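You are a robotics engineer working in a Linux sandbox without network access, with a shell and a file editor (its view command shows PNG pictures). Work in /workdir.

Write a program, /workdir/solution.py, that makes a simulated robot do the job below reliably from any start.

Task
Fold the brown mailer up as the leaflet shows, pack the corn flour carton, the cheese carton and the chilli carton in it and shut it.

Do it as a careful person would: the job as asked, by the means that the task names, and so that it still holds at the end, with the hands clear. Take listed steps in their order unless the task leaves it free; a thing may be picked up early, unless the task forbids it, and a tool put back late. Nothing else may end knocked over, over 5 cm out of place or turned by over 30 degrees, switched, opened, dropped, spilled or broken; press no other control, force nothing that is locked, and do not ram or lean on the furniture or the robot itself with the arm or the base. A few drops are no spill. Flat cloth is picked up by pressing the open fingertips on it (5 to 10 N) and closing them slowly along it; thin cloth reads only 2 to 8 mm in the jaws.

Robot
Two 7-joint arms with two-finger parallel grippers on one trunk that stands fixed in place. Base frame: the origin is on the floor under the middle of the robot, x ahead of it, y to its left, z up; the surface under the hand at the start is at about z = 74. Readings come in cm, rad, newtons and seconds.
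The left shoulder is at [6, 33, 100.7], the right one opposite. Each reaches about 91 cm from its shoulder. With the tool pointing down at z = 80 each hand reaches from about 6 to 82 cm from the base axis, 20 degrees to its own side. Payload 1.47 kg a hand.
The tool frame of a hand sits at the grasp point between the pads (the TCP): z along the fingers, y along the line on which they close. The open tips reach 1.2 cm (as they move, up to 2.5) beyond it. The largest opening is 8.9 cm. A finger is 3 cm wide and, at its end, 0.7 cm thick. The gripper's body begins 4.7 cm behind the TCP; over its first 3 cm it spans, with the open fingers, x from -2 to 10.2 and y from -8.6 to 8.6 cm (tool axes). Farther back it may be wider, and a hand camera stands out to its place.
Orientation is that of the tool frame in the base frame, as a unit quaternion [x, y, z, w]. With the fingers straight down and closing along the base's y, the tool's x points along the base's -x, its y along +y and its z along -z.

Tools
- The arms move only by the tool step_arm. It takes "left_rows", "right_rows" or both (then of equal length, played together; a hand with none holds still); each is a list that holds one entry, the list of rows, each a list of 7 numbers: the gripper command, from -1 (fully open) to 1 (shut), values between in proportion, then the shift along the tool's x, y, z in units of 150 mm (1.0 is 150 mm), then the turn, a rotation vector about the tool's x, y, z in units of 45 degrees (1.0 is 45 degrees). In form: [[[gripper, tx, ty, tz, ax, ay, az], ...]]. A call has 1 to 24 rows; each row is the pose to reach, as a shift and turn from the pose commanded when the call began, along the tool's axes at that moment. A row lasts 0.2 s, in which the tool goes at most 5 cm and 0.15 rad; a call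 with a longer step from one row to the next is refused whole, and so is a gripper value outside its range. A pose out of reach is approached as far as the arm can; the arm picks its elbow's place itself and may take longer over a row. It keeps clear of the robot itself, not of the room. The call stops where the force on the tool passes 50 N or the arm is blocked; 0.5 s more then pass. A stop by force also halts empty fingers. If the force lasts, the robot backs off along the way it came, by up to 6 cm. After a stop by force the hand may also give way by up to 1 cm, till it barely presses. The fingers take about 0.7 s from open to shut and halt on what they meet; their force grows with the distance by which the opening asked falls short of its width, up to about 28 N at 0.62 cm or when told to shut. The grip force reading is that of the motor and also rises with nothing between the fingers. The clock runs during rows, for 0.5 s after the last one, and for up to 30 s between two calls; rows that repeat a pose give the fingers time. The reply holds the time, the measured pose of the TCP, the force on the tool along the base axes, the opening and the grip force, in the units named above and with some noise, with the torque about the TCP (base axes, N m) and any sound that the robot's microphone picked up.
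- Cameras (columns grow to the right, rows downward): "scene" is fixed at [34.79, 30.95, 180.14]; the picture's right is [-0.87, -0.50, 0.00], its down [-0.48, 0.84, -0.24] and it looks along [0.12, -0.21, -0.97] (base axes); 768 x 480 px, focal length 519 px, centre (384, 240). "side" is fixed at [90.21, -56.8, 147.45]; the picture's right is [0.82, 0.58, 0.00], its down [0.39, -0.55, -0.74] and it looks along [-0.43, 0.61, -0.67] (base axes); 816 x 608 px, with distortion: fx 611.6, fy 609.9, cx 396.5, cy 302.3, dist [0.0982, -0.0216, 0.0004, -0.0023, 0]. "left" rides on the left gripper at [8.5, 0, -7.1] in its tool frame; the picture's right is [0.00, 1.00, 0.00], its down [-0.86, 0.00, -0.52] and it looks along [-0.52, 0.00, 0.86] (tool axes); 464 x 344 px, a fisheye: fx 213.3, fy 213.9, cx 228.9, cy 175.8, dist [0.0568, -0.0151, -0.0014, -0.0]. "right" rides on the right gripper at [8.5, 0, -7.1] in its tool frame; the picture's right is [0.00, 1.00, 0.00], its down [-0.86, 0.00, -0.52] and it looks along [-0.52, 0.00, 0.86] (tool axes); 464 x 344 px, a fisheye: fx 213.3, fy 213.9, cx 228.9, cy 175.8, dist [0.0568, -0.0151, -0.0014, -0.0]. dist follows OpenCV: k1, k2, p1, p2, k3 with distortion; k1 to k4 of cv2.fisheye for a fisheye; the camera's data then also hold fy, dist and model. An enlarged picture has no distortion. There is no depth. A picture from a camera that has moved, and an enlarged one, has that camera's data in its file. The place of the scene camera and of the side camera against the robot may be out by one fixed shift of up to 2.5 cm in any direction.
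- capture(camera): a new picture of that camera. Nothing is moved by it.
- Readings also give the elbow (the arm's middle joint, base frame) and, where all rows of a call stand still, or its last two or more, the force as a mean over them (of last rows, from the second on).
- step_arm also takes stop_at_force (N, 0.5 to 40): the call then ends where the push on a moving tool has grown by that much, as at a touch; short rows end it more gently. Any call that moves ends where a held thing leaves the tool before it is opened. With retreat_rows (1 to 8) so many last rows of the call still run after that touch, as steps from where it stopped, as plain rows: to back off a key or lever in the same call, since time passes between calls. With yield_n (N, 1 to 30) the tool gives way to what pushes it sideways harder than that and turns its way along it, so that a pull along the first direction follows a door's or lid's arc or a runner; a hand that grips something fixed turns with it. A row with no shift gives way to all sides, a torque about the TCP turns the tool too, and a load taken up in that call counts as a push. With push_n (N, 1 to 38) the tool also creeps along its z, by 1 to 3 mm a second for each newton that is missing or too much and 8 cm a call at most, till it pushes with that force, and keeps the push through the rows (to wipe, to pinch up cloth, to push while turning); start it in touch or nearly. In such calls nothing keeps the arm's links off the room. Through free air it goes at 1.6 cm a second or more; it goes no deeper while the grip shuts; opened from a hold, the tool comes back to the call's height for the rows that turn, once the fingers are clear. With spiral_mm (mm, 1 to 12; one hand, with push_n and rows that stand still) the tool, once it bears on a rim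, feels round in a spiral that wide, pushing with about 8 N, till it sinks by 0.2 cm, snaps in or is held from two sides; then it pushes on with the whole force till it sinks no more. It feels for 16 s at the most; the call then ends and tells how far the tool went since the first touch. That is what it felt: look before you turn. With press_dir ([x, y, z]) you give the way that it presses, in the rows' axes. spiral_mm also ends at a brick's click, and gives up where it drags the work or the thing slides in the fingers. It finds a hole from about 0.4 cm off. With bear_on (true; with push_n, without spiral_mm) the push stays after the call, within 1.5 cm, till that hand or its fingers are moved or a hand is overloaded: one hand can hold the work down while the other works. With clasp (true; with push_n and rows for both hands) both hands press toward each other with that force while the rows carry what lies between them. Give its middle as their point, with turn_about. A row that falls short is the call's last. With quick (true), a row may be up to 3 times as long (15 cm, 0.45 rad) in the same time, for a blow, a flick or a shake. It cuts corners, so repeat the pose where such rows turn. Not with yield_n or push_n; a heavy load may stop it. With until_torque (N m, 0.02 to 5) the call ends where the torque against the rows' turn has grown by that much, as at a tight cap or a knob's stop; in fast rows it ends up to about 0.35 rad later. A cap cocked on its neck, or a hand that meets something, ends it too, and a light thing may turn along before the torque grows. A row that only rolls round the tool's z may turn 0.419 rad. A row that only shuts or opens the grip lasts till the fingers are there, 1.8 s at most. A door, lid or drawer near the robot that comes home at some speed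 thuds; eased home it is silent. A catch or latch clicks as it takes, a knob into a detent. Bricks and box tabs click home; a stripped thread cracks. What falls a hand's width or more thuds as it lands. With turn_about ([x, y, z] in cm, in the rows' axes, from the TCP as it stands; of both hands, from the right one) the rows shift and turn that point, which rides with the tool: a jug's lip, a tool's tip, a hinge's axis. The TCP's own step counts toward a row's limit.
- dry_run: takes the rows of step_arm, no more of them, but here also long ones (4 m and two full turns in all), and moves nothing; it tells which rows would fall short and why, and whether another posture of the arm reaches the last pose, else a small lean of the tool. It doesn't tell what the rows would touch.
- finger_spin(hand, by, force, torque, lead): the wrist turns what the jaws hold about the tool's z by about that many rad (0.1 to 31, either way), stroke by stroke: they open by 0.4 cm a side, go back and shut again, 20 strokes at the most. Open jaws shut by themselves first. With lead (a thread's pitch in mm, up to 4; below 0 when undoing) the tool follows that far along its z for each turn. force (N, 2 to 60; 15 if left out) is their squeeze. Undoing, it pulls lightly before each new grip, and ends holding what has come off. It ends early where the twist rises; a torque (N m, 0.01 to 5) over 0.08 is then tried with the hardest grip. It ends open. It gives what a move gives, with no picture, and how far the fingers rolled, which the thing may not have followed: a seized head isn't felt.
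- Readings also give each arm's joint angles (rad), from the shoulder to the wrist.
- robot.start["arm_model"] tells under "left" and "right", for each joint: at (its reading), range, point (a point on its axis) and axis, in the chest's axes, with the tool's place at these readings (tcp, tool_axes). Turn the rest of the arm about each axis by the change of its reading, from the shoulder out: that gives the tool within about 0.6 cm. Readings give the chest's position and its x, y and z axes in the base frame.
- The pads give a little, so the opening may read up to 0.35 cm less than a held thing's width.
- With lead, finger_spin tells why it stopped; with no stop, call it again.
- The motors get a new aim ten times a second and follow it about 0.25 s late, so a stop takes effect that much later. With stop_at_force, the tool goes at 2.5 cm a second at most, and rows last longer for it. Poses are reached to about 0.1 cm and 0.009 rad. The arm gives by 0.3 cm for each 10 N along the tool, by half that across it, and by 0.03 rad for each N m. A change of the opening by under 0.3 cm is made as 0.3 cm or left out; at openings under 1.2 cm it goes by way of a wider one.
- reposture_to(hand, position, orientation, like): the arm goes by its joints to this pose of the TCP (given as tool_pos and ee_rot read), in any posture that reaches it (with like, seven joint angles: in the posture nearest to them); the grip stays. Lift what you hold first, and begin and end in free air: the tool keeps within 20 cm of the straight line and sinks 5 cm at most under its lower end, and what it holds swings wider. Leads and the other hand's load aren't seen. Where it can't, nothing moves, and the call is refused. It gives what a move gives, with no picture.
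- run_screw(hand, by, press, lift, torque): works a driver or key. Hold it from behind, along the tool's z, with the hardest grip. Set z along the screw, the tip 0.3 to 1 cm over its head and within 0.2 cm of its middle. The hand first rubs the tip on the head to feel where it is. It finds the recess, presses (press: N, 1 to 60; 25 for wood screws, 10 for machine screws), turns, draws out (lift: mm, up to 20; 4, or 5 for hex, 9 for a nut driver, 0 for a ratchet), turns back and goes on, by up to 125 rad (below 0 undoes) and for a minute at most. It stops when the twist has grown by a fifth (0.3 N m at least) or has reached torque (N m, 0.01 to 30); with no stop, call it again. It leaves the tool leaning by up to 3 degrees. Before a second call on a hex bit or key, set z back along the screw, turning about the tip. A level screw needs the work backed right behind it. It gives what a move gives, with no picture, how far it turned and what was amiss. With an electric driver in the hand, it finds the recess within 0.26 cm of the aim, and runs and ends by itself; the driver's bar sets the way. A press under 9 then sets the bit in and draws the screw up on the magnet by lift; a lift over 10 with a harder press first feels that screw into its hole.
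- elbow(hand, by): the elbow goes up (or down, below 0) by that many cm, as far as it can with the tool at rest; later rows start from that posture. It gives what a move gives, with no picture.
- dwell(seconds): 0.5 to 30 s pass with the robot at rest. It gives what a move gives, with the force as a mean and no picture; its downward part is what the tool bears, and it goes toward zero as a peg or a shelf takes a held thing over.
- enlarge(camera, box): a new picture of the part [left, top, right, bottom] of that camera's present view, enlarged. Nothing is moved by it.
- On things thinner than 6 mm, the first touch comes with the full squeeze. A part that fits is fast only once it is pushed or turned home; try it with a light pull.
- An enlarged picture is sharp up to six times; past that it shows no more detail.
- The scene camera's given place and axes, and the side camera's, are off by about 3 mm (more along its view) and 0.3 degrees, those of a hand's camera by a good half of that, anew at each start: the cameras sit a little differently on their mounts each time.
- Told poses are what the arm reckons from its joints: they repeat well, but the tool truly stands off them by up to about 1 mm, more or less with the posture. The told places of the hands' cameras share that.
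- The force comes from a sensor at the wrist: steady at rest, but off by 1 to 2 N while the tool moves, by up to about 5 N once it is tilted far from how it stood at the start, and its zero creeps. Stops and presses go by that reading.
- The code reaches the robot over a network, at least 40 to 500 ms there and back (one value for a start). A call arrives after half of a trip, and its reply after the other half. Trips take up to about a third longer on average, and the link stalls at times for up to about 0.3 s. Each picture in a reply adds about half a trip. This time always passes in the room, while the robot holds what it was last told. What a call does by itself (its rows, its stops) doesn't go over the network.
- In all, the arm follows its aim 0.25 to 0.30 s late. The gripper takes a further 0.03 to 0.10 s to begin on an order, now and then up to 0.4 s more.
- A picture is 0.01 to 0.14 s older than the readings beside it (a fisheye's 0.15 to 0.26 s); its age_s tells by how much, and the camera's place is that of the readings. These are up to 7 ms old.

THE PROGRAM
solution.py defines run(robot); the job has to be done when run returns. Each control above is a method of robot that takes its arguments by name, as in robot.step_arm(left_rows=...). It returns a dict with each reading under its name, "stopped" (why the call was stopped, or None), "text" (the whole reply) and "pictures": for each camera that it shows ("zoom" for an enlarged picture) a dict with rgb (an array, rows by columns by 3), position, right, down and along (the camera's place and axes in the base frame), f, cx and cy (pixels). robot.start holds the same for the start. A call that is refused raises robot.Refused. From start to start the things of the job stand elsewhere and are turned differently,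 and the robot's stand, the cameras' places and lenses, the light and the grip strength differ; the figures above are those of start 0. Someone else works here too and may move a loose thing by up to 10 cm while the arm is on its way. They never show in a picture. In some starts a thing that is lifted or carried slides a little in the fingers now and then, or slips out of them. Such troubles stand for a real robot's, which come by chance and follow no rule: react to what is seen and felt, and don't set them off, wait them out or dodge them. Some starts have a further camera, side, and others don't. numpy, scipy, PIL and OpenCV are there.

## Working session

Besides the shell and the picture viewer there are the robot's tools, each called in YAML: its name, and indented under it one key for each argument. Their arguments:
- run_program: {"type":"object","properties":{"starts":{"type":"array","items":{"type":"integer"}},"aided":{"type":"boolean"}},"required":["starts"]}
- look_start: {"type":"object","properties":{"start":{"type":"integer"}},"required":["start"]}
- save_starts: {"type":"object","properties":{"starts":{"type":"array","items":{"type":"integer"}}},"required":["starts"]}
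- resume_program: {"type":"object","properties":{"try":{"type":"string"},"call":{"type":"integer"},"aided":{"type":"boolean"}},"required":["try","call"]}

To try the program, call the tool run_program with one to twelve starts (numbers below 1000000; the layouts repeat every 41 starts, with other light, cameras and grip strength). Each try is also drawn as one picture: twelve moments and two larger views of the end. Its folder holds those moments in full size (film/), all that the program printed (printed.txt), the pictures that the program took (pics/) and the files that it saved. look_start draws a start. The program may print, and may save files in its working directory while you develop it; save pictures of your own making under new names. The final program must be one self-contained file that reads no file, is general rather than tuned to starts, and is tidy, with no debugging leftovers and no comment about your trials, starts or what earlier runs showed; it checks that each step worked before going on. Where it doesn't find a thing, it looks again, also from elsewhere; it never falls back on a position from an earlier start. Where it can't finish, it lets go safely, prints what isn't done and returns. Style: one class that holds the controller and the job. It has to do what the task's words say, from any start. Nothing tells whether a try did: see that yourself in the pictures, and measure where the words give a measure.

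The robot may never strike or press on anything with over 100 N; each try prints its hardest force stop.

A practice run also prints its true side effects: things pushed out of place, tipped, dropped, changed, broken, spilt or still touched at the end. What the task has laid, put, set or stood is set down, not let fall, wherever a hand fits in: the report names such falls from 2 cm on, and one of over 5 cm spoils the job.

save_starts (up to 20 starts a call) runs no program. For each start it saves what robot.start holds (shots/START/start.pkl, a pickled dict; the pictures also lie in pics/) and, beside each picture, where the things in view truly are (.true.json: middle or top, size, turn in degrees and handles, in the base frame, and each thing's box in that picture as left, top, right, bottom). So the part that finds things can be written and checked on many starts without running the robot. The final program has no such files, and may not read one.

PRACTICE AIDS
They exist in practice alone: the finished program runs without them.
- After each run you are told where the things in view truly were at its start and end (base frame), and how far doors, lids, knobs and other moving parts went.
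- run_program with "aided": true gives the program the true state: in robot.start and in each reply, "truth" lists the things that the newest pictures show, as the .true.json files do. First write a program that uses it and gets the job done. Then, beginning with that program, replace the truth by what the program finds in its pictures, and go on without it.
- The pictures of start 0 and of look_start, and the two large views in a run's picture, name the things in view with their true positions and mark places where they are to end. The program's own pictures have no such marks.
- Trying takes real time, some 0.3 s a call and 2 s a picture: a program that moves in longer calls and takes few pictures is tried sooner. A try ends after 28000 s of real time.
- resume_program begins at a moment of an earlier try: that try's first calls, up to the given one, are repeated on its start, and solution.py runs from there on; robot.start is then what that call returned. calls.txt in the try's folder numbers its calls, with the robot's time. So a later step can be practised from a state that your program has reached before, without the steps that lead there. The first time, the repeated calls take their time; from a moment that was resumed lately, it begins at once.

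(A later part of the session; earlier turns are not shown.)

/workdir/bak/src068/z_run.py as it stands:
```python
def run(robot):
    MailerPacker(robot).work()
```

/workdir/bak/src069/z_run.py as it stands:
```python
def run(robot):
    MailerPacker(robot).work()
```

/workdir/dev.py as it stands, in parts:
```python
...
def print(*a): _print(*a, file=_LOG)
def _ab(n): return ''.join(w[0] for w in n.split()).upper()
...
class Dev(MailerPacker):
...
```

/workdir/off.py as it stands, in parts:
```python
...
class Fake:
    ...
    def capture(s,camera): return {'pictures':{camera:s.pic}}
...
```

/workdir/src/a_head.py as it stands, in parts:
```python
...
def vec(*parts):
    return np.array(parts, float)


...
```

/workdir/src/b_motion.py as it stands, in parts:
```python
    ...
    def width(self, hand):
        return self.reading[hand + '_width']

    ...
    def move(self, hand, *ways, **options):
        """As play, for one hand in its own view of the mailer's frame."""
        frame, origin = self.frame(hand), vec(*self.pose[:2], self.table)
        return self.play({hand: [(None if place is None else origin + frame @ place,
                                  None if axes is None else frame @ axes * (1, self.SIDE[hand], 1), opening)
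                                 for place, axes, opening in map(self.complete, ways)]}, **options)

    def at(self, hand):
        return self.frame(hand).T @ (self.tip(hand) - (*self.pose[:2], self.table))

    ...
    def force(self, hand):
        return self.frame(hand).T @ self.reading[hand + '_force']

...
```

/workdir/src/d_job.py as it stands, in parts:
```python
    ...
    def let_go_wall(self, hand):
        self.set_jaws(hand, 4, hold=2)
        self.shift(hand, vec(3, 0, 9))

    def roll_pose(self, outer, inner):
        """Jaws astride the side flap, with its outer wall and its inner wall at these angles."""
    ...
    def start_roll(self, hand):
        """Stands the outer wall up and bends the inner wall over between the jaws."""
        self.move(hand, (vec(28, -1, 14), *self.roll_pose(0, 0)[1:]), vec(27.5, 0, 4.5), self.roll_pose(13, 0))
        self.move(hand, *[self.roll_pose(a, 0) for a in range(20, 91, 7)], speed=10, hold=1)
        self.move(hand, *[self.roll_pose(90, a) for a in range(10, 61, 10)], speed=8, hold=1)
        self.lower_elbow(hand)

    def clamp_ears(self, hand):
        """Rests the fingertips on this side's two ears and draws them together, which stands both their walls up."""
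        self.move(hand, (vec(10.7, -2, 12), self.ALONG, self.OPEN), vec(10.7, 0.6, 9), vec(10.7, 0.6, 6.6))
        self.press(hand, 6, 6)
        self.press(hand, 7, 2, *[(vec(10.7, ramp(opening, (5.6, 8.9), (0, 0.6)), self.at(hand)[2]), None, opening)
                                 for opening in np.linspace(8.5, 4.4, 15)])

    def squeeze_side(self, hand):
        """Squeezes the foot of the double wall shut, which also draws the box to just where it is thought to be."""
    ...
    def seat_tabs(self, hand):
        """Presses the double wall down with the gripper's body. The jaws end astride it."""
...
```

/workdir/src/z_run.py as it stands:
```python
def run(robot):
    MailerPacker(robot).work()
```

```bash
cd /workdir && cat src/c_vision.py && cat dev.py b.py x7.py x5.py
```

```text
    # ---------------------------------------------------------------- shapes

    @staticmethod
    def dense(corners):
        """An outline with a point about every centimetre."""
        corners = np.asarray(corners, float)
        return np.concatenate([np.linspace(a, b, max(1, round(np.linalg.norm(b - a))), endpoint=False)
                               for a, b in zip(corners, np.roll(corners, -1, 0))])

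    @staticmethod
    def grid(xs, ys, z):
        return np.stack(np.meshgrid(xs, ys, [z], indexing='ij'), -1)[:, :, 0]

    def cut_blank(self):
        panels = {}
        for name, (parent, crease, axis, half) in self.MIDDLE_PANELS.items():
            panels[name] = (parent, crease, axis, half + [(-x, y) for x, y in half[::-1]])
        for hand, side in self.SIDE.items():
            for name, (parent, crease, outline) in self.SIDE_PANELS.items():
                parent = parent if parent in self.MIDDLE_PANELS else f'{hand} {parent}'
                panels[f'{hand} {name}'] = (parent, (side * crease, 0), -side * Y, [(side * x, y) for x, y in outline])
        return {name: (parent, vec(*crease, 0), axis, self.dense([(x, y, 0) for x, y in outline]))
                for name, (parent, crease, axis, outline) in panels.items()}

    def mailer_faces(self, angles):
        """For each panel, the outlines of its two faces in the mailer's frame."""
        frames, faces = {None: (np.eye(3), self.HALF_CARD * Z)}, {}
        for name, (parent, crease, axis, outline) in self.panels.items():
            turn, shift = frames[parent]
            own = turn @ rot(axis, angles[name])
            frames[name] = own, shift + (turn - own) @ crease
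            faces[name] = np.stack([(outline + k * self.HALF_CARD * Z) @ own.T + frames[name][1] for k in (-1, 1)])
        return faces

    def carton_faces(self, name):
        length, width, height = self.CARTONS[name]
        foot = vec((1, 1, 0), (-1, 1, 0), (-1, -1, 0), (1, -1, 0)) * (length / 2, width / 2, 0)
        sides = [[a, b, b + height * Z, a + height * Z] for a, b in zip(foot, np.roll(foot, 1, 0))]
        return {k: np.stack([self.dense(corners)] * 2) for k, corners in enumerate([foot + height * Z] + sides)}

    def placed(self, points, pose):
        return points @ rot(Z, pose[2]).T + (pose[0], pose[1], self.table)

    # ---------------------------------------------------------------- seeing

    def view(self, hand):
        """A new picture from the hand's camera, with each pixel's hue and colour strength."""
        view = dict(self.robot.capture(camera=hand)['pictures'][hand])
        rgb = cv2.GaussianBlur(view['rgb'].astype(np.float32), (0, 0), 0.7)
        log = np.log(rgb + 6)
        chroma = log[..., :2] - log[..., 1:]
        view['lit'] = rgb.max(2) > 42
        view['lit'][int(0.88 * len(rgb)):] = False
        if hand not in self.grey:
            grey = vec(-0.03, 0.04)
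            for radius in (0.18, 0.12, 0.08, 0.06):
                grey = np.median(chroma[view['lit'] & (np.linalg.norm(chroma - grey, axis=2) < radius)], 0)
            self.grey[hand] = grey
        a, b = np.moveaxis(chroma - self.grey[hand], 2, 0)
        view['hue'], view['strength'] = np.degrees(np.arctan2(b, a)), np.hypot(a, b)
        return view

    def tint(self, view, colour):
        """How much of the colour each pixel has, from 0 to 1. The print on a carton counts as its colour."""
        hue, spread, low, high = self.COLOURS[colour]
        near = np.clip((spread + 3 - abs(wrap(view['hue'] - hue))) / 6, 0, 1)
        tint = np.float32(near * np.clip((view['strength'] - low) / (high - low), 0, 1) * view['lit'])
        if colour not in self.CARTONS:
            return tint
        solid = np.zeros_like(tint)
        for rim in cv2.findContours(np.uint8(tint > 0.5), cv2.RETR_EXTERNAL, cv2.CHAIN_APPROX_SIMPLE)[0]:
            hull = cv2.convexHull(rim)
            if cv2.contourArea(rim) > 0.6 * cv2.contourArea(hull):
                cv2.fillConvexPoly(solid, hull, 1)
        return np.maximum(tint, cv2.erode(solid, np.ones((3, 3))))

    @staticmethod
    def project(view, points):
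        rays = (points - view['position']) @ np.column_stack([view['right'], view['down'], view['along']])
        radius = np.hypot(rays[..., 0], rays[..., 1]) + 1e-9
        angle = np.minimum(np.arctan2(radius, rays[..., 2]), 1.6)
        scale = angle * np.polyval([*view['dist'][::-1], 1], angle * angle) / radius
        return rays[..., :2] * scale[..., None] * (view['f'], view['fy']) + (view['cx'], view['cy'])

    @staticmethod
    def sample(image, pixels):
        flat = np.float32(pixels).reshape(-1, pixels.shape[-2], 2)
        return cv2.remap(np.float32(image), flat, None, cv2.INTER_LINEAR).reshape(pixels.shape[:-1])

    def silhouette(self, view, faces, pose):
        mask = np.zeros(view['lit'].shape, np.uint8)
        for face in faces.values():
            for outline in self.project(view, self.placed(face, pose)):
                cv2.fillPoly(mask, [np.int32(outline * 8)], 1, shift=3)
        return mask

    def search(self, faces, colour, views, guess, spans, steps):
        """The pose within spans of the guess at which the shape best covers the colour."""
        rims = [face.mean(0) for face in faces.values()]
        inner = np.concatenate([rim.mean(0) + k * (rim - rim.mean(0)) for rim in rims for k in (0.5, 0.85)])
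        plan = np.zeros((160, 160), np.uint8)
        for rim in rims:
            cv2.fillPoly(plan, [np.int32(rim[:, :2] * 2 + 80.5)], 1)
        ring = np.argwhere(cv2.dilate(plan, np.ones((13, 13))) > cv2.dilate(plan, np.ones((7, 7))))
        outer = np.column_stack([(ring[:, ::-1] - 80) / 2, np.zeros(len(ring))])
        inner, outer = (points[np.linspace(0, len(points) - 1, 70).astype(int)] for points in (inner, outer))
        xs, ys, yaws = (at + np.arange(-span, span + 1e-6, step) for at, span, step in zip(guess, spans, steps))
        shifts = self.grid(xs, ys, 0).reshape(-1, 1, 3)
        scores = np.zeros((len(yaws), len(shifts)))
        for view in views:
            hidden = self.sample(self.silhouette(view, faces, guess), self.project(view, self.placed(outer, guess)))
            weights = np.concatenate([np.ones(len(inner)), hidden - 1]) / len(inner)
            tint = self.tint(view, colour)
            for k, yaw in enumerate(yaws):
                points = self.placed(np.concatenate([inner, outer]), (0, 0, yaw)) + shifts
                scores[k] += self.sample(tint, self.project(view, points)) @ weights
        k, at = np.unravel_index(scores.argmax(), scores.shape)
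        return vec(*shifts[at, 0, :2], yaws[k]), scores.max()

    def match_rim(self, view, tint, faces, pose, reach):
        """Points of the shape's silhouette: their indices, normals, offsets to the seen rim and its clarity."""
        mask = self.silhouette(view, faces, pose)
        outlines = [self.project(view, self.placed(face, pose)) for face in faces.values()]
        pixels = np.concatenate(outlines, 1)
        along = np.concatenate([np.roll(o[0], -1, 0) - np.roll(o[0], 1, 0) for o in outlines])
        normals = along[:, ::-1] * (1, -1) / (np.linalg.norm(along, axis=1, keepdims=True) + 1e-9)
        normals = np.concatenate([normals, -normals])
        index = np.tile(np.arange(len(along)), 2)
        layer = (pixels[:, index] * normals).sum(2).argmax(0)
        pixels = pixels[layer, index]
        covered = self.sample(mask, pixels[:, None] + normals[:, None] * vec(-3, 2, 5)[:, None])
        steps = np.arange(-reach - 4, reach + 5)
        lines = pixels[:, None] + normals[:, None] * steps[:, None]
        lit = self.sample(view['lit'], lines)
        keep = (covered[:, 0] > 0.5) & (covered[:, 1:].max(1) < 0.2) & (lit[:, reach + 1:reach + 8].min(1) > 0.9)
        if not keep.any():
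            return np.zeros(0, int), np.zeros(0, int), np.zeros((0, 2)), np.zeros(0), np.zeros(0)
        drop = cv2.filter2D(self.sample(tint, lines[keep]), -1, vec(1, 1, 1, 0, -1, -1, -1)[None] / 3)
        drop *= cv2.erode(lit[keep], np.ones((1, 7)))
        best = 4 + (drop * np.exp(-0.3 * (steps / reach) ** 2))[:, 4:-4].argmax(1)
        before, clarity, after = (drop[np.arange(len(best)), best + k] for k in (-1, 0, 1))
        offset = steps[best] + np.clip((after - before) / (2 * (2 * clarity - before - after) + 1e-6), -1, 1)
        return layer[keep], index[keep], normals[keep], offset, clarity

    def fit(self, build, start, doubt, colour, views, reaches=(14, 9, 6, 4, 3)):
        """Fits a shape's silhouette to the pictures.

        The first three values are its pose and build() makes its faces from the others. Returns the
        values and the share of the silhouette in view that lies on a rim of the colour.
        """
        def points(values):
            return self.placed(np.concatenate(list(build(values[3:]).values()), 1), values)

        values, doubt = np.array(start, float), np.asarray(doubt, float)
        tints = [self.tint(view, colour) for view in views]
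        for reach in reaches:
            trials = np.stack([points(values + 0.1 * step) for step in [0 * values, *np.eye(len(values))]])
            slopes, offsets, clear = [], [], []
            for view, tint in zip(views, tints):
                layer, index, normals, offset, clarity = self.match_rim(view, tint, build(values[3:]), values, reach)
                across = (self.project(view, trials[:, layer, index]) * normals).sum(2)
                slopes.append((across[1:] - across[0]).T / 0.1)
                offsets.append(offset)
                clear.append(clarity > 0.35)
            slopes, offsets, clear = (np.concatenate(part) for part in (slopes, offsets, clear))
            change = np.zeros(len(values))
            for _ in range(6):
                weights = clear / (1 + ((offsets - slopes @ change) / max(1, reach / 3)) ** 2)
                normal = slopes.T @ (slopes * weights[:, None]) / 4 + np.diag(doubt ** -2)
                change = np.linalg.solve(normal, slopes.T @ (offsets * weights) / 4 + (start - values) / doubt ** 2)
            values += change
        on_rim = clear & (abs(offsets - slopes @ change) < 2)
        return values, on_rim.sum() / max(len(on_rim), 20)

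    def find_edge(self, views):
        """How far ahead the table begins."""
        xs = np.arange(14, 56, 0.25)
        grid = self.grid(xs, np.arange(-44, 45, 2.0), self.table)
        rise = np.zeros(len(xs) - 8)
        for view in views:
            pixels = self.project(view, grid)
            top = self.sample(np.maximum(view['lit'] & (view['strength'] < 0.13), self.tint(view, 'card')), pixels)
            seen = self.sample(view['lit'], pixels) > 0.9
            rise += ((top[8:] - top[:-8]) * seen[8:] * seen[:-8]).sum(1)
        return xs[4 + np.convolve(rise, np.ones(7), 'same').argmax()]

import pickle, base64, sys, traceback, time
np.set_printoptions(precision=1, suppress=True, linewidth=200)
_LOG = open('log.txt', 'w', buffering=1)
_print = print
def print(*a): _print(*a, file=_LOG)
def _ab(n): return ''.join(w[0] for w in n.split()).upper()
def corner(s, hand):
    m = s.robot.start['arm_model'][hand] if 'arm_model' in s.robot.start else None
    if m is None: return abs(s.reading[hand + '_elbow'][1]) + 6
    q = s.reading[hand + '_joint angles']; R = np.eye(3); t = np.zeros(3)
    for k in range(4):
        p = np.array(m['point'][k]); r = Rotation.from_rotvec(np.array(m['axis'][k]) * (q[k] - m['at'][k])).as_matrix(); t = t + R @ (p - r @ p); R = R @ r
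    return abs((R @ (np.array(m['point'][4]) + 34.25 * np.array(m['axis'][4]) * np.sign(np.dot(np.subtract(m['point'][3], m['point'][4]), m['axis'][4]))) + t)[1])
class Spy:
    def __init__(s, robot, base): s.r = robot; s.n = base; s.T = {}; s.start = robot.start; s.Refused = robot.Refused; s.fresh = {}; s.t = 0
    def __getattr__(s, k):
        f = getattr(s.r, k)
        def call(**kw):
            r = f(**kw); s.n += 1; s.t = r.get('time_s', s.t)
            if k == 'capture':
                for t in r.get('truth') or []:
                    n = t['name'].replace('brown mailer ', ''); s.T[n] = s.fresh[n] = t
            return r
        return call
class Dev(MailerPacker):
    STATE = ('clicks', 'pose', 'angles', 'loose', 'edge', 'cartons', 'grey', 'jaws', 'table', 'picked_at')
    def truth(s):
        f = s.robot.fresh; s.robot.fresh = {}; m = s.robot.T.get('brown mailer')
        if not m: return ''
        return f"M{m['centre'][0]},{m['centre'][1]},{m['yaw']:.0f}" + (f" tilt{m['tilt']}" if m['tilt'] else '') + ' ' + ' '.join(f"{_ab(n)}={t['now']:.0f}" for n, t in sorted(f.items()) if 'now' in t and abs(t['now']) > 2.4)
    def snap(s, tag):
        s.robot.fresh = {}
        for c in CAMS:
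            if c in s.robot.start['pictures'] or c == 'scene': s.robot.capture(camera=c)
        print(f'  [{tag} #{s.robot.n}]', s.truth())
    def play(s, ways, *a, **o):
        fr = sys._getframe(1)
        while fr.f_code.co_name in ('move', 'shift', 'set_jaws', 'stand_by', 'press', 'settle', 'wrapped'): fr = fr.f_back
        who = f'{fr.f_code.co_name}:{fr.f_lineno}'; step = s.robot.step_arm; notes = []
        def logged(**kw):
            r = step(**kw)
            notes.extend(l[:90] for l in r['text'].split('\n') if not l.startswith(('left_', 'right_', 'chest', 'time_s', 'left joints', 'right joints', 'stopped', 'stops so far', 'hardest press')))
            if r['stopped'] and 'changed by' not in r['stopped']: notes.append('HELD-LEFT' if 'held thing' in r['stopped'] else r['stopped'][8:110])
            return r
        s.robot.step_arm = logged
        goal = {h: p[-1] for h, p in s.interpolate(ways, 20).items()}
        try: return super().play(ways, *a, **o)
        finally:
            del s.robot.step_arm
            for h, (p, R, w) in goal.items():
                Rm = Rotation.from_quat(s.reading[h + '_ee_rot']).as_matrix(); d = np.linalg.norm(p - s.TIP * R[:, 2] - s.reading[h + '_tool_pos']); an = math.degrees(Rotation.from_matrix(R.T @ Rm).magnitude())
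                if 'push_n' not in o and 'stop_at_force' not in o and (d > (1.7 if fr.f_code.co_name in ('let_up', 'seat_tabs', 'spread_sides', 'roll_in', 'start_front_crease', 'slide_aside') else .9) or an > 4): notes.append(f'SHORT {h} {d:.1f}cm {an:.0f}deg j{np.array(s.reading[h + "_joint angles"])}')
            if s.pose is not None:
                line = f"   #{s.robot.n} {who} " + ' '.join(f"{h[0]}:{s.at(h)} F{s.force(h)} w{s.width(h)}" for h in s.HANDS if h in ways or np.linalg.norm(s.force(h)) > 3)
                far = {h: corner(s, h) for h in ways}
                if far.get('left', 0) > 62: notes.append(f"ELBOW {far['left']:.0f}")
                _FULL.write(line + ' ' + str(notes or '') + ' | ' + ' '.join(f"{h[0]}{far[h]:.0f}{np.array(s.reading[h + '_joint angles'])}" for h in ways) + '\n')
                if notes or fr.f_code.co_name in VERBOSE: print(line, notes or '')
            elif notes: print(who, notes)
            if fr.f_code.co_name in FILM: s.snap(who)
    def fit(s, *a, **k):
        r = super().fit(*a, **k); s.last = r; return r
    def locate(s, *hands, **k):
        s.robot.fresh = {}; before = dict(pose=s.pose.copy(), angles=dict(s.angles), loose=dict(s.loose), grey=s.grey)
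        try: return super().locate(*hands, **k)
        finally:
            m = s.robot.T.get('brown mailer'); e = ''
            if m: e = f"err {s.pose[0] - m['centre'][0]:.1f},{s.pose[1] - m['centre'][1]:.1f},{wrap(s.pose[2] - m['yaw']):.0f}"
            pickle.dump(dict(before, truth=dict(s.robot.fresh), views=[{k: v[k] for k in v if k not in ('lit', 'hue', 'strength')} for v in s.views], hands=hands), open(f'loc{s.robot.n:04d}.pkl', 'wb'))
            print(f"  loc#{s.robot.n} {e or s.pose} sh{s.last[1]:.2f}", ' '.join(f'{_ab(n)}~{s.angles[n]:.0f}' for n in s.loose), '|', s.truth())
    def shows_instead(s, angles):
        found = []
        for view in s.views:
            feared, hoped = (s.silhouette(view, s.mailer_faces({**s.angles, **change}), s.pose) for change in (angles, {}))
            found.extend(s.tint(view, 'card')[(cv2.erode(feared, np.ones((3, 3))) > cv2.dilate(hoped, np.ones((7, 7)))) & view['lit']])
        r = super().shows_instead(angles); print(f'     instead {_ab(list(angles)[0])} n={len(found)} m={np.mean(found or [0]):.2f}', r); return r
    def untwist(s, hand):
        j = np.array(s.reading[hand + '_joint angles']); r = super().untwist(hand)
        if r: print('  UNTWIST', hand, j, np.array(s.reading[hand + '_joint angles']))
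        return r
    def reposture(s, hand, *a):
        j = np.array(s.reading[hand + '_joint angles']); n = s.robot.n; super().reposture(hand, *a)
        _FULL.write(f"   #{s.robot.n} REPOSTURE {hand} {j} -> {np.array(s.reading[hand + '_joint angles'])}\n")
        if s.robot.n == n: print('  REPOSTURE REFUSED', hand, j)
    def find_in_box(s, hand, name):
        x = super().find_in_box(hand, name); t = s.robot.T.get(name + ' carton'); m = s.robot.T['brown mailer'] if t else None
        q = t and rot(Z, -m['yaw']) @ (np.array(t['centre']) - m['centre'])
        print(f"  inbox {name[:4]} {x if x is None else round(x * s.SIDE[hand], 1)}", f"true({q[0]:.1f},{q[1]:.1f},z{t['centre'][2]},{wrap(t['yaw'] - m['yaw'] - 90, 180):.0f})" if t else '')
        return x
    def find_carton(s, name, *a, **k):
        ok = super().find_carton(name, *a, **k); t = s.robot.T.get(name + ' carton'); q = s.cartons.get(name)
        bad = t and q is not None and (np.hypot(q[0] - t['centre'][0], q[1] - t['centre'][1]) > .7 or abs(wrap(q[2] - t['yaw'], 180)) > 5)
        if not ok or bad or 'carton' in VERBOSE or sys._getframe(1).f_code.co_name == 'find_in_box': print('  carton', name, ok, q, t and (t['centre'], t['yaw']))
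        return ok
def run(robot):
    global _FULL
    _FULL = open('full.txt', 'w', buffering=1)
    s = Dev(Spy(robot, CALL)); t0 = time.time()
    if STATE: s.__dict__.update(pickle.loads(base64.b64decode(STATE)))
    for k, (name, step) in list(enumerate(s.steps()))[FIRST:LAST]:
        pickle.dump((s.robot.n, {n: s.__dict__[n] for n in s.STATE if n in s.__dict__}), open(f'state{k}.pkl', 'wb'))
        print(f'{k} {name} #{s.robot.n} t={s.robot.t:.0f} real={time.time() - t0:.0f}')
        try: step()
        except Exception as e:
            print('FAILED', repr(e)[:300], '' if isinstance(e, RuntimeError) else traceback.format_exc()); s.snap('fail'); s.let_go(); return
        if k == 0: print('  edge', s.edge, s.pose, s.cartons)
        if k in SNAP: s.snap('end')
    print(f'DONE #{s.robot.n} t={s.robot.t:.0f} real={time.time() - t0:.0f}')
#!/usr/bin/env python3
"""b.py final | b.py [from=TRY:STEP] [last=N] [v=a,b] [film=a,b] [snap=1,2] [cams=side,scene] [extra=file]"""
import sys, pickle, base64, glob, ast
src = ''.join(open(f'/workdir/src/{n}.py').read() for n in ('a_head', 'b_motion', 'c_vision', 'd_job'))
if sys.argv[1:] == ['final']: src += open('/workdir/src/z_run.py').read()
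else:
    o = dict(a.split('=') for a in sys.argv[1:]); call, first, state = 0, 0, ''
    if 'from' in o:
        t, k = o['from'].split(':'); d = glob.glob(f'/workdir/runs/{t}*')[0]; first = int(k)
        call, st = pickle.load(open(f'{d}/state{k}.pkl', 'rb')); state = base64.b64encode(pickle.dumps(st)).decode(); print('resume', d.split('/')[-1], call)
    L = lambda k, d='': [x for x in o.get(k, d).split(',') if x]
    src += f"CALL={call}; FIRST={first}; LAST={o.get('last')}; STATE={state!r}; VERBOSE={L('v')}; FILM={L('film')}; SNAP={[int(x) for x in L('snap')]}; CAMS={L('cams','side')}\n" + open('/workdir/dev.py').read()
    if 'extra' in o: src += open(o['extra']).read()
ast.parse(src); open('/workdir/solution.py', 'w').write(src)
def look(s, hand, tag):
    s.robot.fresh = {}
    for c in ('side', 'scene', hand, s.OTHER[hand]):
        s.robot.capture(camera=c); f = s.robot.fresh
        if 'front wall' in f and 'back wall' in f and 'left back ear' in f and 'left front ear' in f: break
    print(f'  {tag} {s.at(hand)} F{s.force(hand)} w{s.width(hand)}', ' '.join(f"{_ab(n)}={f[n]['now']:.0f}" + (f"({f[n]['centre'][0]},{f[n]['centre'][2]-74:.1f})" if 'ear' in n else '') for n in ('front wall', 'back wall', 'left front ear', 'left back ear', 'right front ear', 'right back ear', 'left outer wall') if n in f))
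def first_side(s, hand):
    h = s.OTHER[hand]
    look(s, h, 'before'); s.start_roll(hand); look(s, h, 'rolled'); s.let_go_wall(h); look(s, h, 'free')
    for rep in range(2):
        s.move(h, (vec(10.7, -2, 12), s.ALONG, s.OPEN), vec(10.7, 0.6, 9), vec(10.7, 0.6, 6.6)); look(s, h, 'over')
        s.press(h, 6, 6); look(s, h, 'on')
        ws = np.linspace(8.5, 4.4, 15)
        for part in (ws[:5], ws[5:10], ws[10:]):
            s.press(h, 7, 2, *[(vec(10.7, ramp(w, (5.6, 8.9), (0, .6)), s.at(h)[2]), None, w) for w in part]); look(s, h, 'cl')
        s.robot.enlarge(camera='side', box=[200, 150, 600, 450])
        s.shift(h, 9 * Z, speed=8); look(s, h, 'off')
    raise RuntimeError('end')
Dev.first_side = first_side
Dev.let_go = lambda s: None
def st(s, h, tag):
    s.robot.fresh = {}; o = ''
    for c in (s.OTHER[h], 'scene', h):
        s.robot.capture(camera=c); f = s.robot.fresh
        if all(f'{h} {n}' in f for n in ('outer wall', 'wall top', 'inner wall')):
            a, b, c2 = (f[f'{h} {n}']['now'] for n in ('outer wall', 'wall top', 'inner wall'))
            p = vec(10.82, 0, .15) + 6.51 * rot(-Y, a) @ X + .68 * rot(-Y, a + b) @ X + 6.5 * rot(-Y, a + b + c2) @ X
            o = f'OW {a} WT {b} IW {c2} X{p[0]:.2f}'; break
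    e = s.OTHER[h]
    print(f"{tag}: {s.at(h)} F{s.force(h)} w{s.width(h)} g{s.reading[h + '_gripper_force']} | {o} | o:F{s.force(e)} w{s.width(e)} c{s.clicks}", *[f"{_ab(n)}{f[n]['now']:.0f}" for n in ('front wall', 'back wall') if n in f])
def pull(s, h, force, hold):
    s.move(h, None, hold=hold, push_n=force, press_dir=[float(v) for v in s.axes[h].T @ s.frame(h) @ X])
```

```bash
cd /workdir && cat runs/071_start12/log.txt | cut -c1-220; ls runs/071_start12/pics | grep zoom; grep -n "^9 " -A45 runs/070_start12/log.txt | cut -c1-200
```

```text
9 rolling the right side wall #190 t=0 real=0
  before [ 5.8 -6.9  2.9] F[-0.3 -0.3 -0.3] w0.27 FW=75 BW=64 LFE=88(43.4,3.9) LBE=85(53.0,4.2) RFE=88(43.8,4.0) LOW=42
  rolled [ 5.8 -6.9  2.9] F[ 0.9 -0.7 -0.9] w0.27 FW=75 LFE=88(43.4,3.9) LBE=85(53.0,4.2) RFE=119(43.5,3.8) RBE=108(53.6,4.2) LOW=42
  free [ 8.8 -6.9 11.9] F[-0.1 -0.  -0.4] w3.99 FW=70 BW=64 LFE=88(43.1,4.1) RFE=112(43.3,4.0) RBE=109(53.6,4.2)
  over [10.7  0.6  6.6] F[-0.1 -0.1 -0.3] w8.88 LFE=88(43.0,4.1) LBE=85(53.0,4.2) RFE=110(43.2,4.0) RBE=109(53.6,4.1) LOW=42
  on [10.7  0.7  5.7] F[-0.1  0.7  4.9] w8.91 LFE=88(42.9,4.1) LBE=86(53.0,4.2) RFE=110(43.2,4.1) RBE=109(53.6,4.1) LOW=42
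  cl [10.7  0.4  5.5] F[0.5 0.4 6.2] w7.53 LFE=89(43.6,3.8) LBE=86(51.9,3.7) RFE=107(43.9,3.8) RBE=111(52.5,3.7) LOW=42
  cl [10.7  0.1  5.2] F[ 0.2 -0.2  6.8] w6.03 LFE=89(44.1,3.4) LBE=86(51.5,3.4) RFE=94(44.5,3.4) RBE=94(52.0,3.4) LOW=42
  cl [10.7 -0.1  5. ] F[-0.1 -1.   8.8] w4.56 FW=92 LFE=88(44.4,3.2) LBE=86(51.4,3.3) RFE=90(44.9,3.2) LOW=42
   #233 first_side:1303 l:[10.7 -0.1 14. ] F[ 0.2  0.  -0.3] w4.35 ['HELD-LEFT']
  off [10.7 -0.1 14. ] F[ 0.2  0.  -0.3] w4.35 FW=82 BW=82 LFE=87(43.8,3.6) LBE=85(51.8,3.6)
  over [10.7  0.6  6.6] F[-0.1  0.2 -0.2] w8.88 BW=81 LFE=87(43.9,3.7) LBE=85(52.0,3.7) RFE=91(44.2,3.7) LOW=42
  on [10.6  0.8  5.3] F[0.  0.  6.3] w8.91 LFE=87(44.0,3.6) LBE=85(52.1,3.7) RFE=91(44.3,3.6) LOW=42
  cl [10.6  0.6  5.6] F[0.6 1.9 7.3] w7.41 BW=86 LFE=87(44.3,3.4) LBE=85(51.7,3.5) RFE=90(44.6,3.4) LOW=42
   #251 first_side:1301 l:[10.6  0.1  5.8] F[ 0.4 -0.5  6.7] w5.97 ['HELD-LEFT']
  cl [10.6  0.1  5.8] F[ 0.4 -0.5  6.7] w5.97 FW=92 LFE=88(44.5,3.2) LBE=86(51.9,3.6) LOW=36
  cl [10.6 -0.2  6. ] F[-0.7 -3.3  7.1] w4.53 FW=92 LFE=88(44.6,3.2) LBE=86(52.1,3.7) LOW=36
  off [10.6 -0.2 15. ] F[ 0.  -0.2 -0.4] w4.44 FW=82 LFE=88(44.1,3.7) RFE=90(44.2,3.7) RBE=90(52.2,3.7)
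FAILED RuntimeError('end') 
  [fail #267] M48.1,-2.7,-90 FW=82 LFE=88 RBE=90 RFE=90 RIW=9 ROW=90 RWT=41
272_zoom.json
272_zoom.png
302_zoom.json
302_zoom.png
47:9 rolling the right side wall #190 t=404 real=661
48-FAILED RuntimeError('the right side wall did not lock') 
49-  [fail #248] M47.8,-3.4,-90 LBE=84 LFE=88 LOW=38 RBE=90 RFE=90 RIW=107 ROW=89 RWT=59
```

View /workdir/runs/071_start12/pics/272_zoom.png

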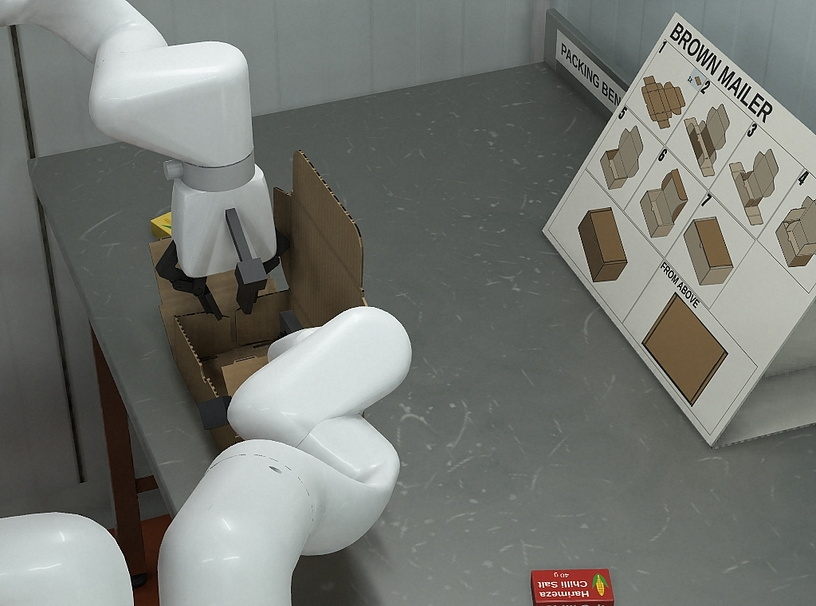

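```bash
cd /workdir && for s in 070_start12 070_start19 070_start2 070_start6 066_start9 066_start15 066_start17 069_start16; do echo == $s; grep -E "clamp_ears|lock_side|squeeze_side" runs/$s/full.txt | head -6 | cut -d'|' -f1 | cut -c1-170; done
```

```text
== 070_start12
   #197 clamp_ears:970 l:[10.7  0.6  6.6] F[-0.3  0.3 -0.3] w8.88  
   #198 clamp_ears:971 l:[10.7  0.7  5.7] F[0.1 0.4 5. ] w8.97  
   #199 clamp_ears:972 l:[10.6 -0.   5.1] F[ 0.5 -1.3  7.4] w4.65  
   #200 lock_side:1001 l:[10.6 -0.   5.1] F[ 0.4 -1.2  7.7] w4.65 r:[9.5 0.  1.5] F[-1.9  0.5 -0.6] w2.67  
   #201 lock_side:1002 l:[10.6 -0.   5.1] F[ 0.2 -1.   7.5] w4.65 r:[10.2 -0.   1.5] F[-2.3 -0.1 -1.4] w1.56  
   #202 squeeze_side:982 l:[10.6 -0.   5.1] F[ 0.1 -0.5  7. ] w4.59 r:[10.5 -0.   1.5] F[ 1.1  0.7 -0.8] w0.93  
== 070_start19
   #197 clamp_ears:970 l:[10.7  0.6  6.6] F[-0.3 -0.4  0.4] w8.88 r:[8.6 0.  7.2] F[-0.1 -0.2  3.1] w6.01  
   #198 clamp_ears:971 l:[10.6  0.8  5.7] F[0.2 0.2 4.7] w8.96  
   #199 clamp_ears:972 l:[10.6  0.1  5.8] F[ 0.9 -0.7  7.6] w4.49  
   #200 lock_side:1001 l:[10.6  0.1  5.8] F[-0.1 -0.6  8.1] w4.45 r:[9.5 0.  1.5] F[-2.9 -0.3  1.5] w2.92  
   #202 lock_side:1002 l:[10.6  0.1  5.8] F[ 0.1 -0.3  3. ] w4.36 r:[10.2  0.   1.5] F[-1.2 -0.8  2.6] w2.44 ['HELD-LEFT'] 
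   #203 squeeze_side:982 l:[10.6  0.1  5.8] F[ 0.  -0.1  3.7] w4.39 r:[10.5 -0.   1.5] F[-0.9 -1.6  6.2] w2.16  
== 070_start2
   #202 clamp_ears:970 l:[10.7  0.6  6.6] F[ 1.  -0.2 -0.5] w8.88  
   #203 clamp_ears:971 l:[10.6  0.8  5.7] F[0.7 0.7 5.2] w8.95  
   #204 clamp_ears:972 l:[10.7 -0.   5.7] F[ 0.8 -0.3  7.6] w4.39  
   #205 lock_side:1001 l:[10.7 -0.   5.7] F[0.4 0.2 5.8] w4.39 r:[9.5 0.  1.5] F[-1.7 -0.6  1.1] w2.88  
   #206 lock_side:1002 l:[10.7 -0.   5.7] F[-1.   0.3  5.8] w4.39 r:[10.2 -0.   1.5] F[-3.8 -0.4  1.5] w2.09  
   #207 squeeze_side:982 l:[10.7 -0.   5.7] F[-0.4  0.2  5.4] w4.39 r:[10.5  0.   1.5] F[ 2.  -2.9  7.5] w0.96  
== 070_start6
   #171 clamp_ears:970 l:[10.7  0.6  6.6] F[ 0.  -0.2  0. ] w8.84  
   #172 clamp_ears:971 l:[10.7  0.8  5.7] F[ 0.5 -0.5  4.9] w8.95  
   #173 clamp_ears:972 l:[10.7  0.   5.1] F[-0.2  0.3  6.8] w4.51  
   #174 lock_side:1001 l:[10.7  0.   5.1] F[-0.1 -0.1  7.1] w4.51 r:[9.5 0.  1.5] F[-2.8  0.2  1.4] w2.88  
   #175 lock_side:1002 l:[10.7  0.   5.1] F[-1.  -0.7  8.4] w4.55 r:[10.2 -0.   1.5] F[-3.7 -1.   3.6] w2.2  
   #176 squeeze_side:982 l:[10.7  0.   5.1] F[-1.2 -0.1  7.5] w4.55 r:[10.5  0.   1.5] F[ 3.4 -2.3  8.1] w0.97  
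== 066_start9
   #185 clamp_ears:975 l:[10.7  0.6  6.6] F[-0.7 -0.  -0.1] w8.87  
   #186 clamp_ears:976 l:[10.7  0.7  5.7] F[0.  0.  5.5] w8.96  
   #187 clamp_ears:977 l:[10.6  0.   5.4] F[ 0.1 -0.7  6.7] w4.53  
   #188 lock_side:986 l:[10.6  0.   5.4] F[-1.3 -0.4  6.5] w4.53 r:[9.5 0.  1.5] F[-2.3 -0.2  2.4] w2.88  
   #189 lock_side:987 l:[10.6  0.   5.4] F[-1.3 -0.1  6.3] w4.53 r:[10.4  0.   1.5] F[-1.5 -0.5  5.1] w1.36  
   #190 lock_side:989 l:[10.6  0.   5.4] F[-1.3 -0.5  6.6] w4.53 r:[10.4  0.   1.5] F[ 0.7  0.3 -0.3] w1.95  
== 066_start15
   #193 clamp_ears:975 l:[10.7  0.6  6.6] F[0.1 0.1 0.2] w8.88  
   #194 clamp_ears:976 l:[10.7  0.7  5.7] F[ 1.  -0.2  5.5] w8.93  
   #196 clamp_ears:977 l:[10.6  0.1  5.5] F[ 0.2 -0.2  6.4] w4.51 ['HELD-LEFT'] 
   #197 lock_side:986 l:[10.6  0.1  5.5] F[-0.1 -0.4  6. ] w4.51 r:[ 9.5 -0.   1.5] F[-2.9 -1.   4.3] w2.91  
   #198 lock_side:987 l:[10.6  0.1  5.5] F[-1.  -0.2  6.3] w4.51 r:[10.3  0.   1.5] F[ 0.6 -2.4  5.9] w1.76  
   #199 lock_side:989 l:[10.6  0.1  5.5] F[-0.8 -0.2  6.6] w4.51 r:[10.3  0.   1.5] F[ 0.5 -1.1  0. ] w2.37  
== 066_start17
   #167 clamp_ears:975 l:[10.7  0.6  6.6] F[0.3 0.3 0.1] w8.88  
   #168 clamp_ears:976 l:[10.6  0.7  5.7] F[0.8 0.3 5.3] w8.96  
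   #169 clamp_ears:977 l:[10.6  0.1  5.7] F[ 0.4 -0.6  8.2] w4.48  
   #170 lock_side:986 l:[10.6  0.1  5.7] F[ 0.2 -0.3  7.8] w4.48 r:[ 9.5 -0.   1.5] F[-2.4 -1.3  1.7] w2.92  
   #171 lock_side:987 l:[10.6  0.1  5.7] F[-0.6  0.3  6.8] w4.48 r:[10.3 -0.   1.5] F[-1.1 -1.2  5.7] w1.32  
   #172 lock_side:989 l:[10.6  0.1  5.7] F[-0.5 -0.2  7. ] w4.48 r:[10.3 -0.   1.5] F[ 0.2 -0.1 -0.7] w1.92  
== 069_start16
   #184 clamp_ears:961 l:[10.7  0.6  6.6] F[-0.   0.1 -0.4] w8.88  
   #185 clamp_ears:962 l:[10.6  0.8  5.6] F[ 0.4 -0.2  4.9] w8.97  
   #186 clamp_ears:963 l:[10.7  0.   5. ] F[-0.2  0.7  5.2] w4.55  
   #187 lock_side:995 l:[10.7  0.   5. ] F[-0.2  0.5  5.4] w4.53 r:[ 9.5 -0.   1.5] F[-3.4 -1.3  3.1] w2.99  
   #188 lock_side:996 l:[10.7  0.   5. ] F[-0.9  0.1  6.9] w4.55 r:[10.2  0.   1.5] F[-4.8 -0.6  2.6] w2.44  
   #189 squeeze_side:973 l:[10.7  0.   5. ] F[-2.1  0.2  6.7] w4.53 r:[10.5  0.   1.5] F[-5.3 -1.   3.3] w2.28  
```

```bash
cd /workdir && cat > x8.py <<'EOF'
def st(s, h, tag):
    s.robot.fresh = {}
    want = [f'{h} {n}' for n in ('outer wall', 'wall top', 'inner wall', 'front ear', 'back ear')]
    for c in (s.OTHER[h], 'side', 'scene', h):
        if c == 'side' and 'side' not in s.robot.start['pictures'] and not SIDECAM: continue
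        s.robot.capture(camera=c); f = s.robot.fresh
        if all(n in f for n in want): break
    e = s.OTHER[h]
    print(f"{tag}: {s.at(h)} F{s.force(h)} w{s.width(h)} | o:{s.at(e)} F{s.force(e)} w{s.width(e)} c{s.clicks}", *[f"{_ab(n)}={f[n]['now']:.0f}" + (f"({f[n]['centre'][0]},{f[n]['centre'][1]},{f[n]['centre'][2]-74:.1f})" if 'ear' in n else '') for n in want + ['front wall', 'back wall'] if n in f], 'M', f.get('brown mailer', {}).get('centre'), f.get('brown mailer', {}).get('yaw'))
SIDECAM = True
def first_side(s, hand):
    h = s.OTHER[hand]
    print(s.pose)
    s.start_roll(hand); s.let_go_wall(h); s.clamp_ears(h); st(s, hand, 'clamped')
    for a in range(70, 161, 10):
        s.move(hand, s.roll_pose(90, a), speed=8, hold=1); st(s, hand, f'roll{a}')
        if a in (90, 130, 160): s.robot.enlarge(camera=h, box=[116, 86, 348, 258])
    s.move(hand, (vec(9.9, 0, 1.4), None, 2.2), speed=4, hold=2); st(s, hand, '2.2')
    s.move(hand, (vec(10.2, 0, 1.5), None, 1.5), speed=4, hold=2); st(s, hand, '1.5')
    s.squeeze_side(hand); st(s, hand, 'sq'); s.robot.enlarge(camera=h, box=[116, 86, 348, 258])
    s.seat_tabs(hand); st(s, hand, 'seat')
    raise RuntimeError('end')
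Dev.first_side = first_side
Dev.let_go = lambda s: None
EOF
./b.py from=070_start12:9 last=10 extra=x8.py
```

```text
resume 070_start12 190
```

resume_program:
  try: "070_start12"
  call: 190
  aided: true

```text
start 12: the program ran to its end; ended at 505 s after 49 calls; force stops 0; side effects: tb box left front ear is still touched; tb box left back ear is still touched; tb box left dust is still touched; picture: runs/072_start12/film.png
truly, at the start (base frame, cm): brown mailer middle [47.6, -5.0, 74.1], turned -103.0 degrees; corn flour carton middle [51.3, 31.9, 75.0], turned 40.0 degrees; brown mailer inside top [47.9, -5.1, 74.3], turned -103.0 degrees; cheese carton middle [46.0, -37.6, 74.9], turned -8.0 degrees; chilli carton middle [75.0, -25.9, 74.9], turned 178.0 degrees; brown mailer right inner wall middle [42.7, -25.7, 74.1], turned to 0.0 degrees (shut 90.0, open 0.0); brown mailer right wall top middle [43.5, -22.2, 74.1], turned to 0.0 degrees (shut 90.0, open 0.0); brown mailer right back ear middle [53.8, -20.2, 74.1], turned to 0.0 degrees (shut 90.0, open 0.0); brown mailer right outer wall middle [44.3, -18.8, 74.1], turned to 0.0 degrees (shut 90.0, open 0.0); brown mailer right lid wing middle [63.5, -21.3, 74.1], turned to 0.0 degrees (shut 90.0, open 0.0); brown mailer right front ear middle [35.2, -15.9, 74.1], turned to -0.0 degrees (shut 90.0, open 0.0); brown mailer left front ear middle [41.4, 10.2, 74.1], turned to -0.0 degrees (shut 90.0, open 0.0); brown mailer back wall middle [57.0, -7.2, 74.1], turned to -0.0 degrees (shut 90.0, open 0.0); brown mailer front wall middle [38.2, -2.8, 74.1], turned to 0.0 degrees (shut 90.0, open 0.0); brown mailer left outer wall middle [50.8, 8.7, 74.1], turned to 0.0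 degrees (shut 90.0, open 0.0); brown mailer lid middle [66.2, -9.4, 74.1], turned to -0.0 degrees (shut 90.0, open 0.0)
truly, at the end (base frame, cm): brown mailer middle [48.1, -3.3, 74.2], turned -89.0 degrees; corn flour carton middle [51.0, 32.9, 75.0], turned 20.0 degrees; brown mailer inside top [48.5, -3.3, 74.3], turned -89.0 degrees; cheese carton middle [47.0, -39.0, 74.9], turned -20.0 degrees; chilli carton middle [65.1, -39.1, 74.9], turned 160.0 degrees; brown mailer right inner wall middle [48.3, -13.5, 77.4], turned to 88.6 degrees (shut 90.0, open 0.0); brown mailer right outer wall middle [48.3, -14.2, 77.4], turned to 89.6 degrees (shut 90.0, open 0.0); brown mailer right wall top middle [48.3, -13.9, 80.6], turned to 90.8 degrees (shut 90.0, open 0.0); brown mailer right front ear middle [44.8, -13.9, 77.2], turned to 89.6 degrees (shut 90.0, open 0.0); brown mailer right back ear middle [51.9, -13.8, 77.3], turned to 89.6 degrees (shut 90.0, open 0.0); brown mailer left front ear middle [44.4, 7.2, 77.2], turned to 87.3 degrees (shut 90.0, open 0.0); brown mailer left back ear middle [51.4, 7.5, 77.3], turned to 84.7 degrees (shut 90.0, open 0.0); brown mailer left outer wall middle [47.8, 10.1, 76.1], turned to 37.6 degrees (shut 90.0, open 0.0); brown mailer left wall top middle [47.7, 12.9, 78.3], turned to 1.2 degrees (shut 90.0, open 0.0); brown mailer left inner wall middle [47.7, 15.6, 80.6], turned to 1.3 degrees (shut 90.0, open 0.0); brown mailer left lid wing middle [54.7, 8.9, 87.0], turned to -1.0 degrees (shut 90.0, open 0.0)
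truly, parts that move: brown mailer right inner wall turns from 90 (shut) to 0 (open) degrees: 0 at the start, 0 to 108.8 on the way, 88.6 at the end; brown mailer right wall top turns from 90 (shut) to 0 (open) degrees: 0 at the start, 0 to 99 on the way, 90.8 at the end; brown mailer right back ear turns from 90 (shut) to 0 (open) degrees: 0 at the start, 0 to 110.1 on the way, 89.6 at the end; brown mailer right outer wall turns from 90 (shut) to 0 (open) degrees: 0 at the start, 0 to 97.5 on the way, 89.6 at the end; brown mailer right lid wing turns from 90 (shut) to 0 (open) degrees: 0 at the start, 0 to 1.3 on the way, 1.3 at the end; brown mailer right front ear turns from 90 (shut) to 0 (open) degrees: -0 at the start, -0 to 121.4 on the way, 89.6 at the end; brown mailer left front ear turns from 90 (shut) to 0 (open) degrees: -0 at the start, -0 to 89.2 on the way, 87.3 at the end; brown mailer back wall turns from 90 (shut) to 0 (open) degrees: -0 at the start, -0 to 64.1 on the way, 64 at the end
```

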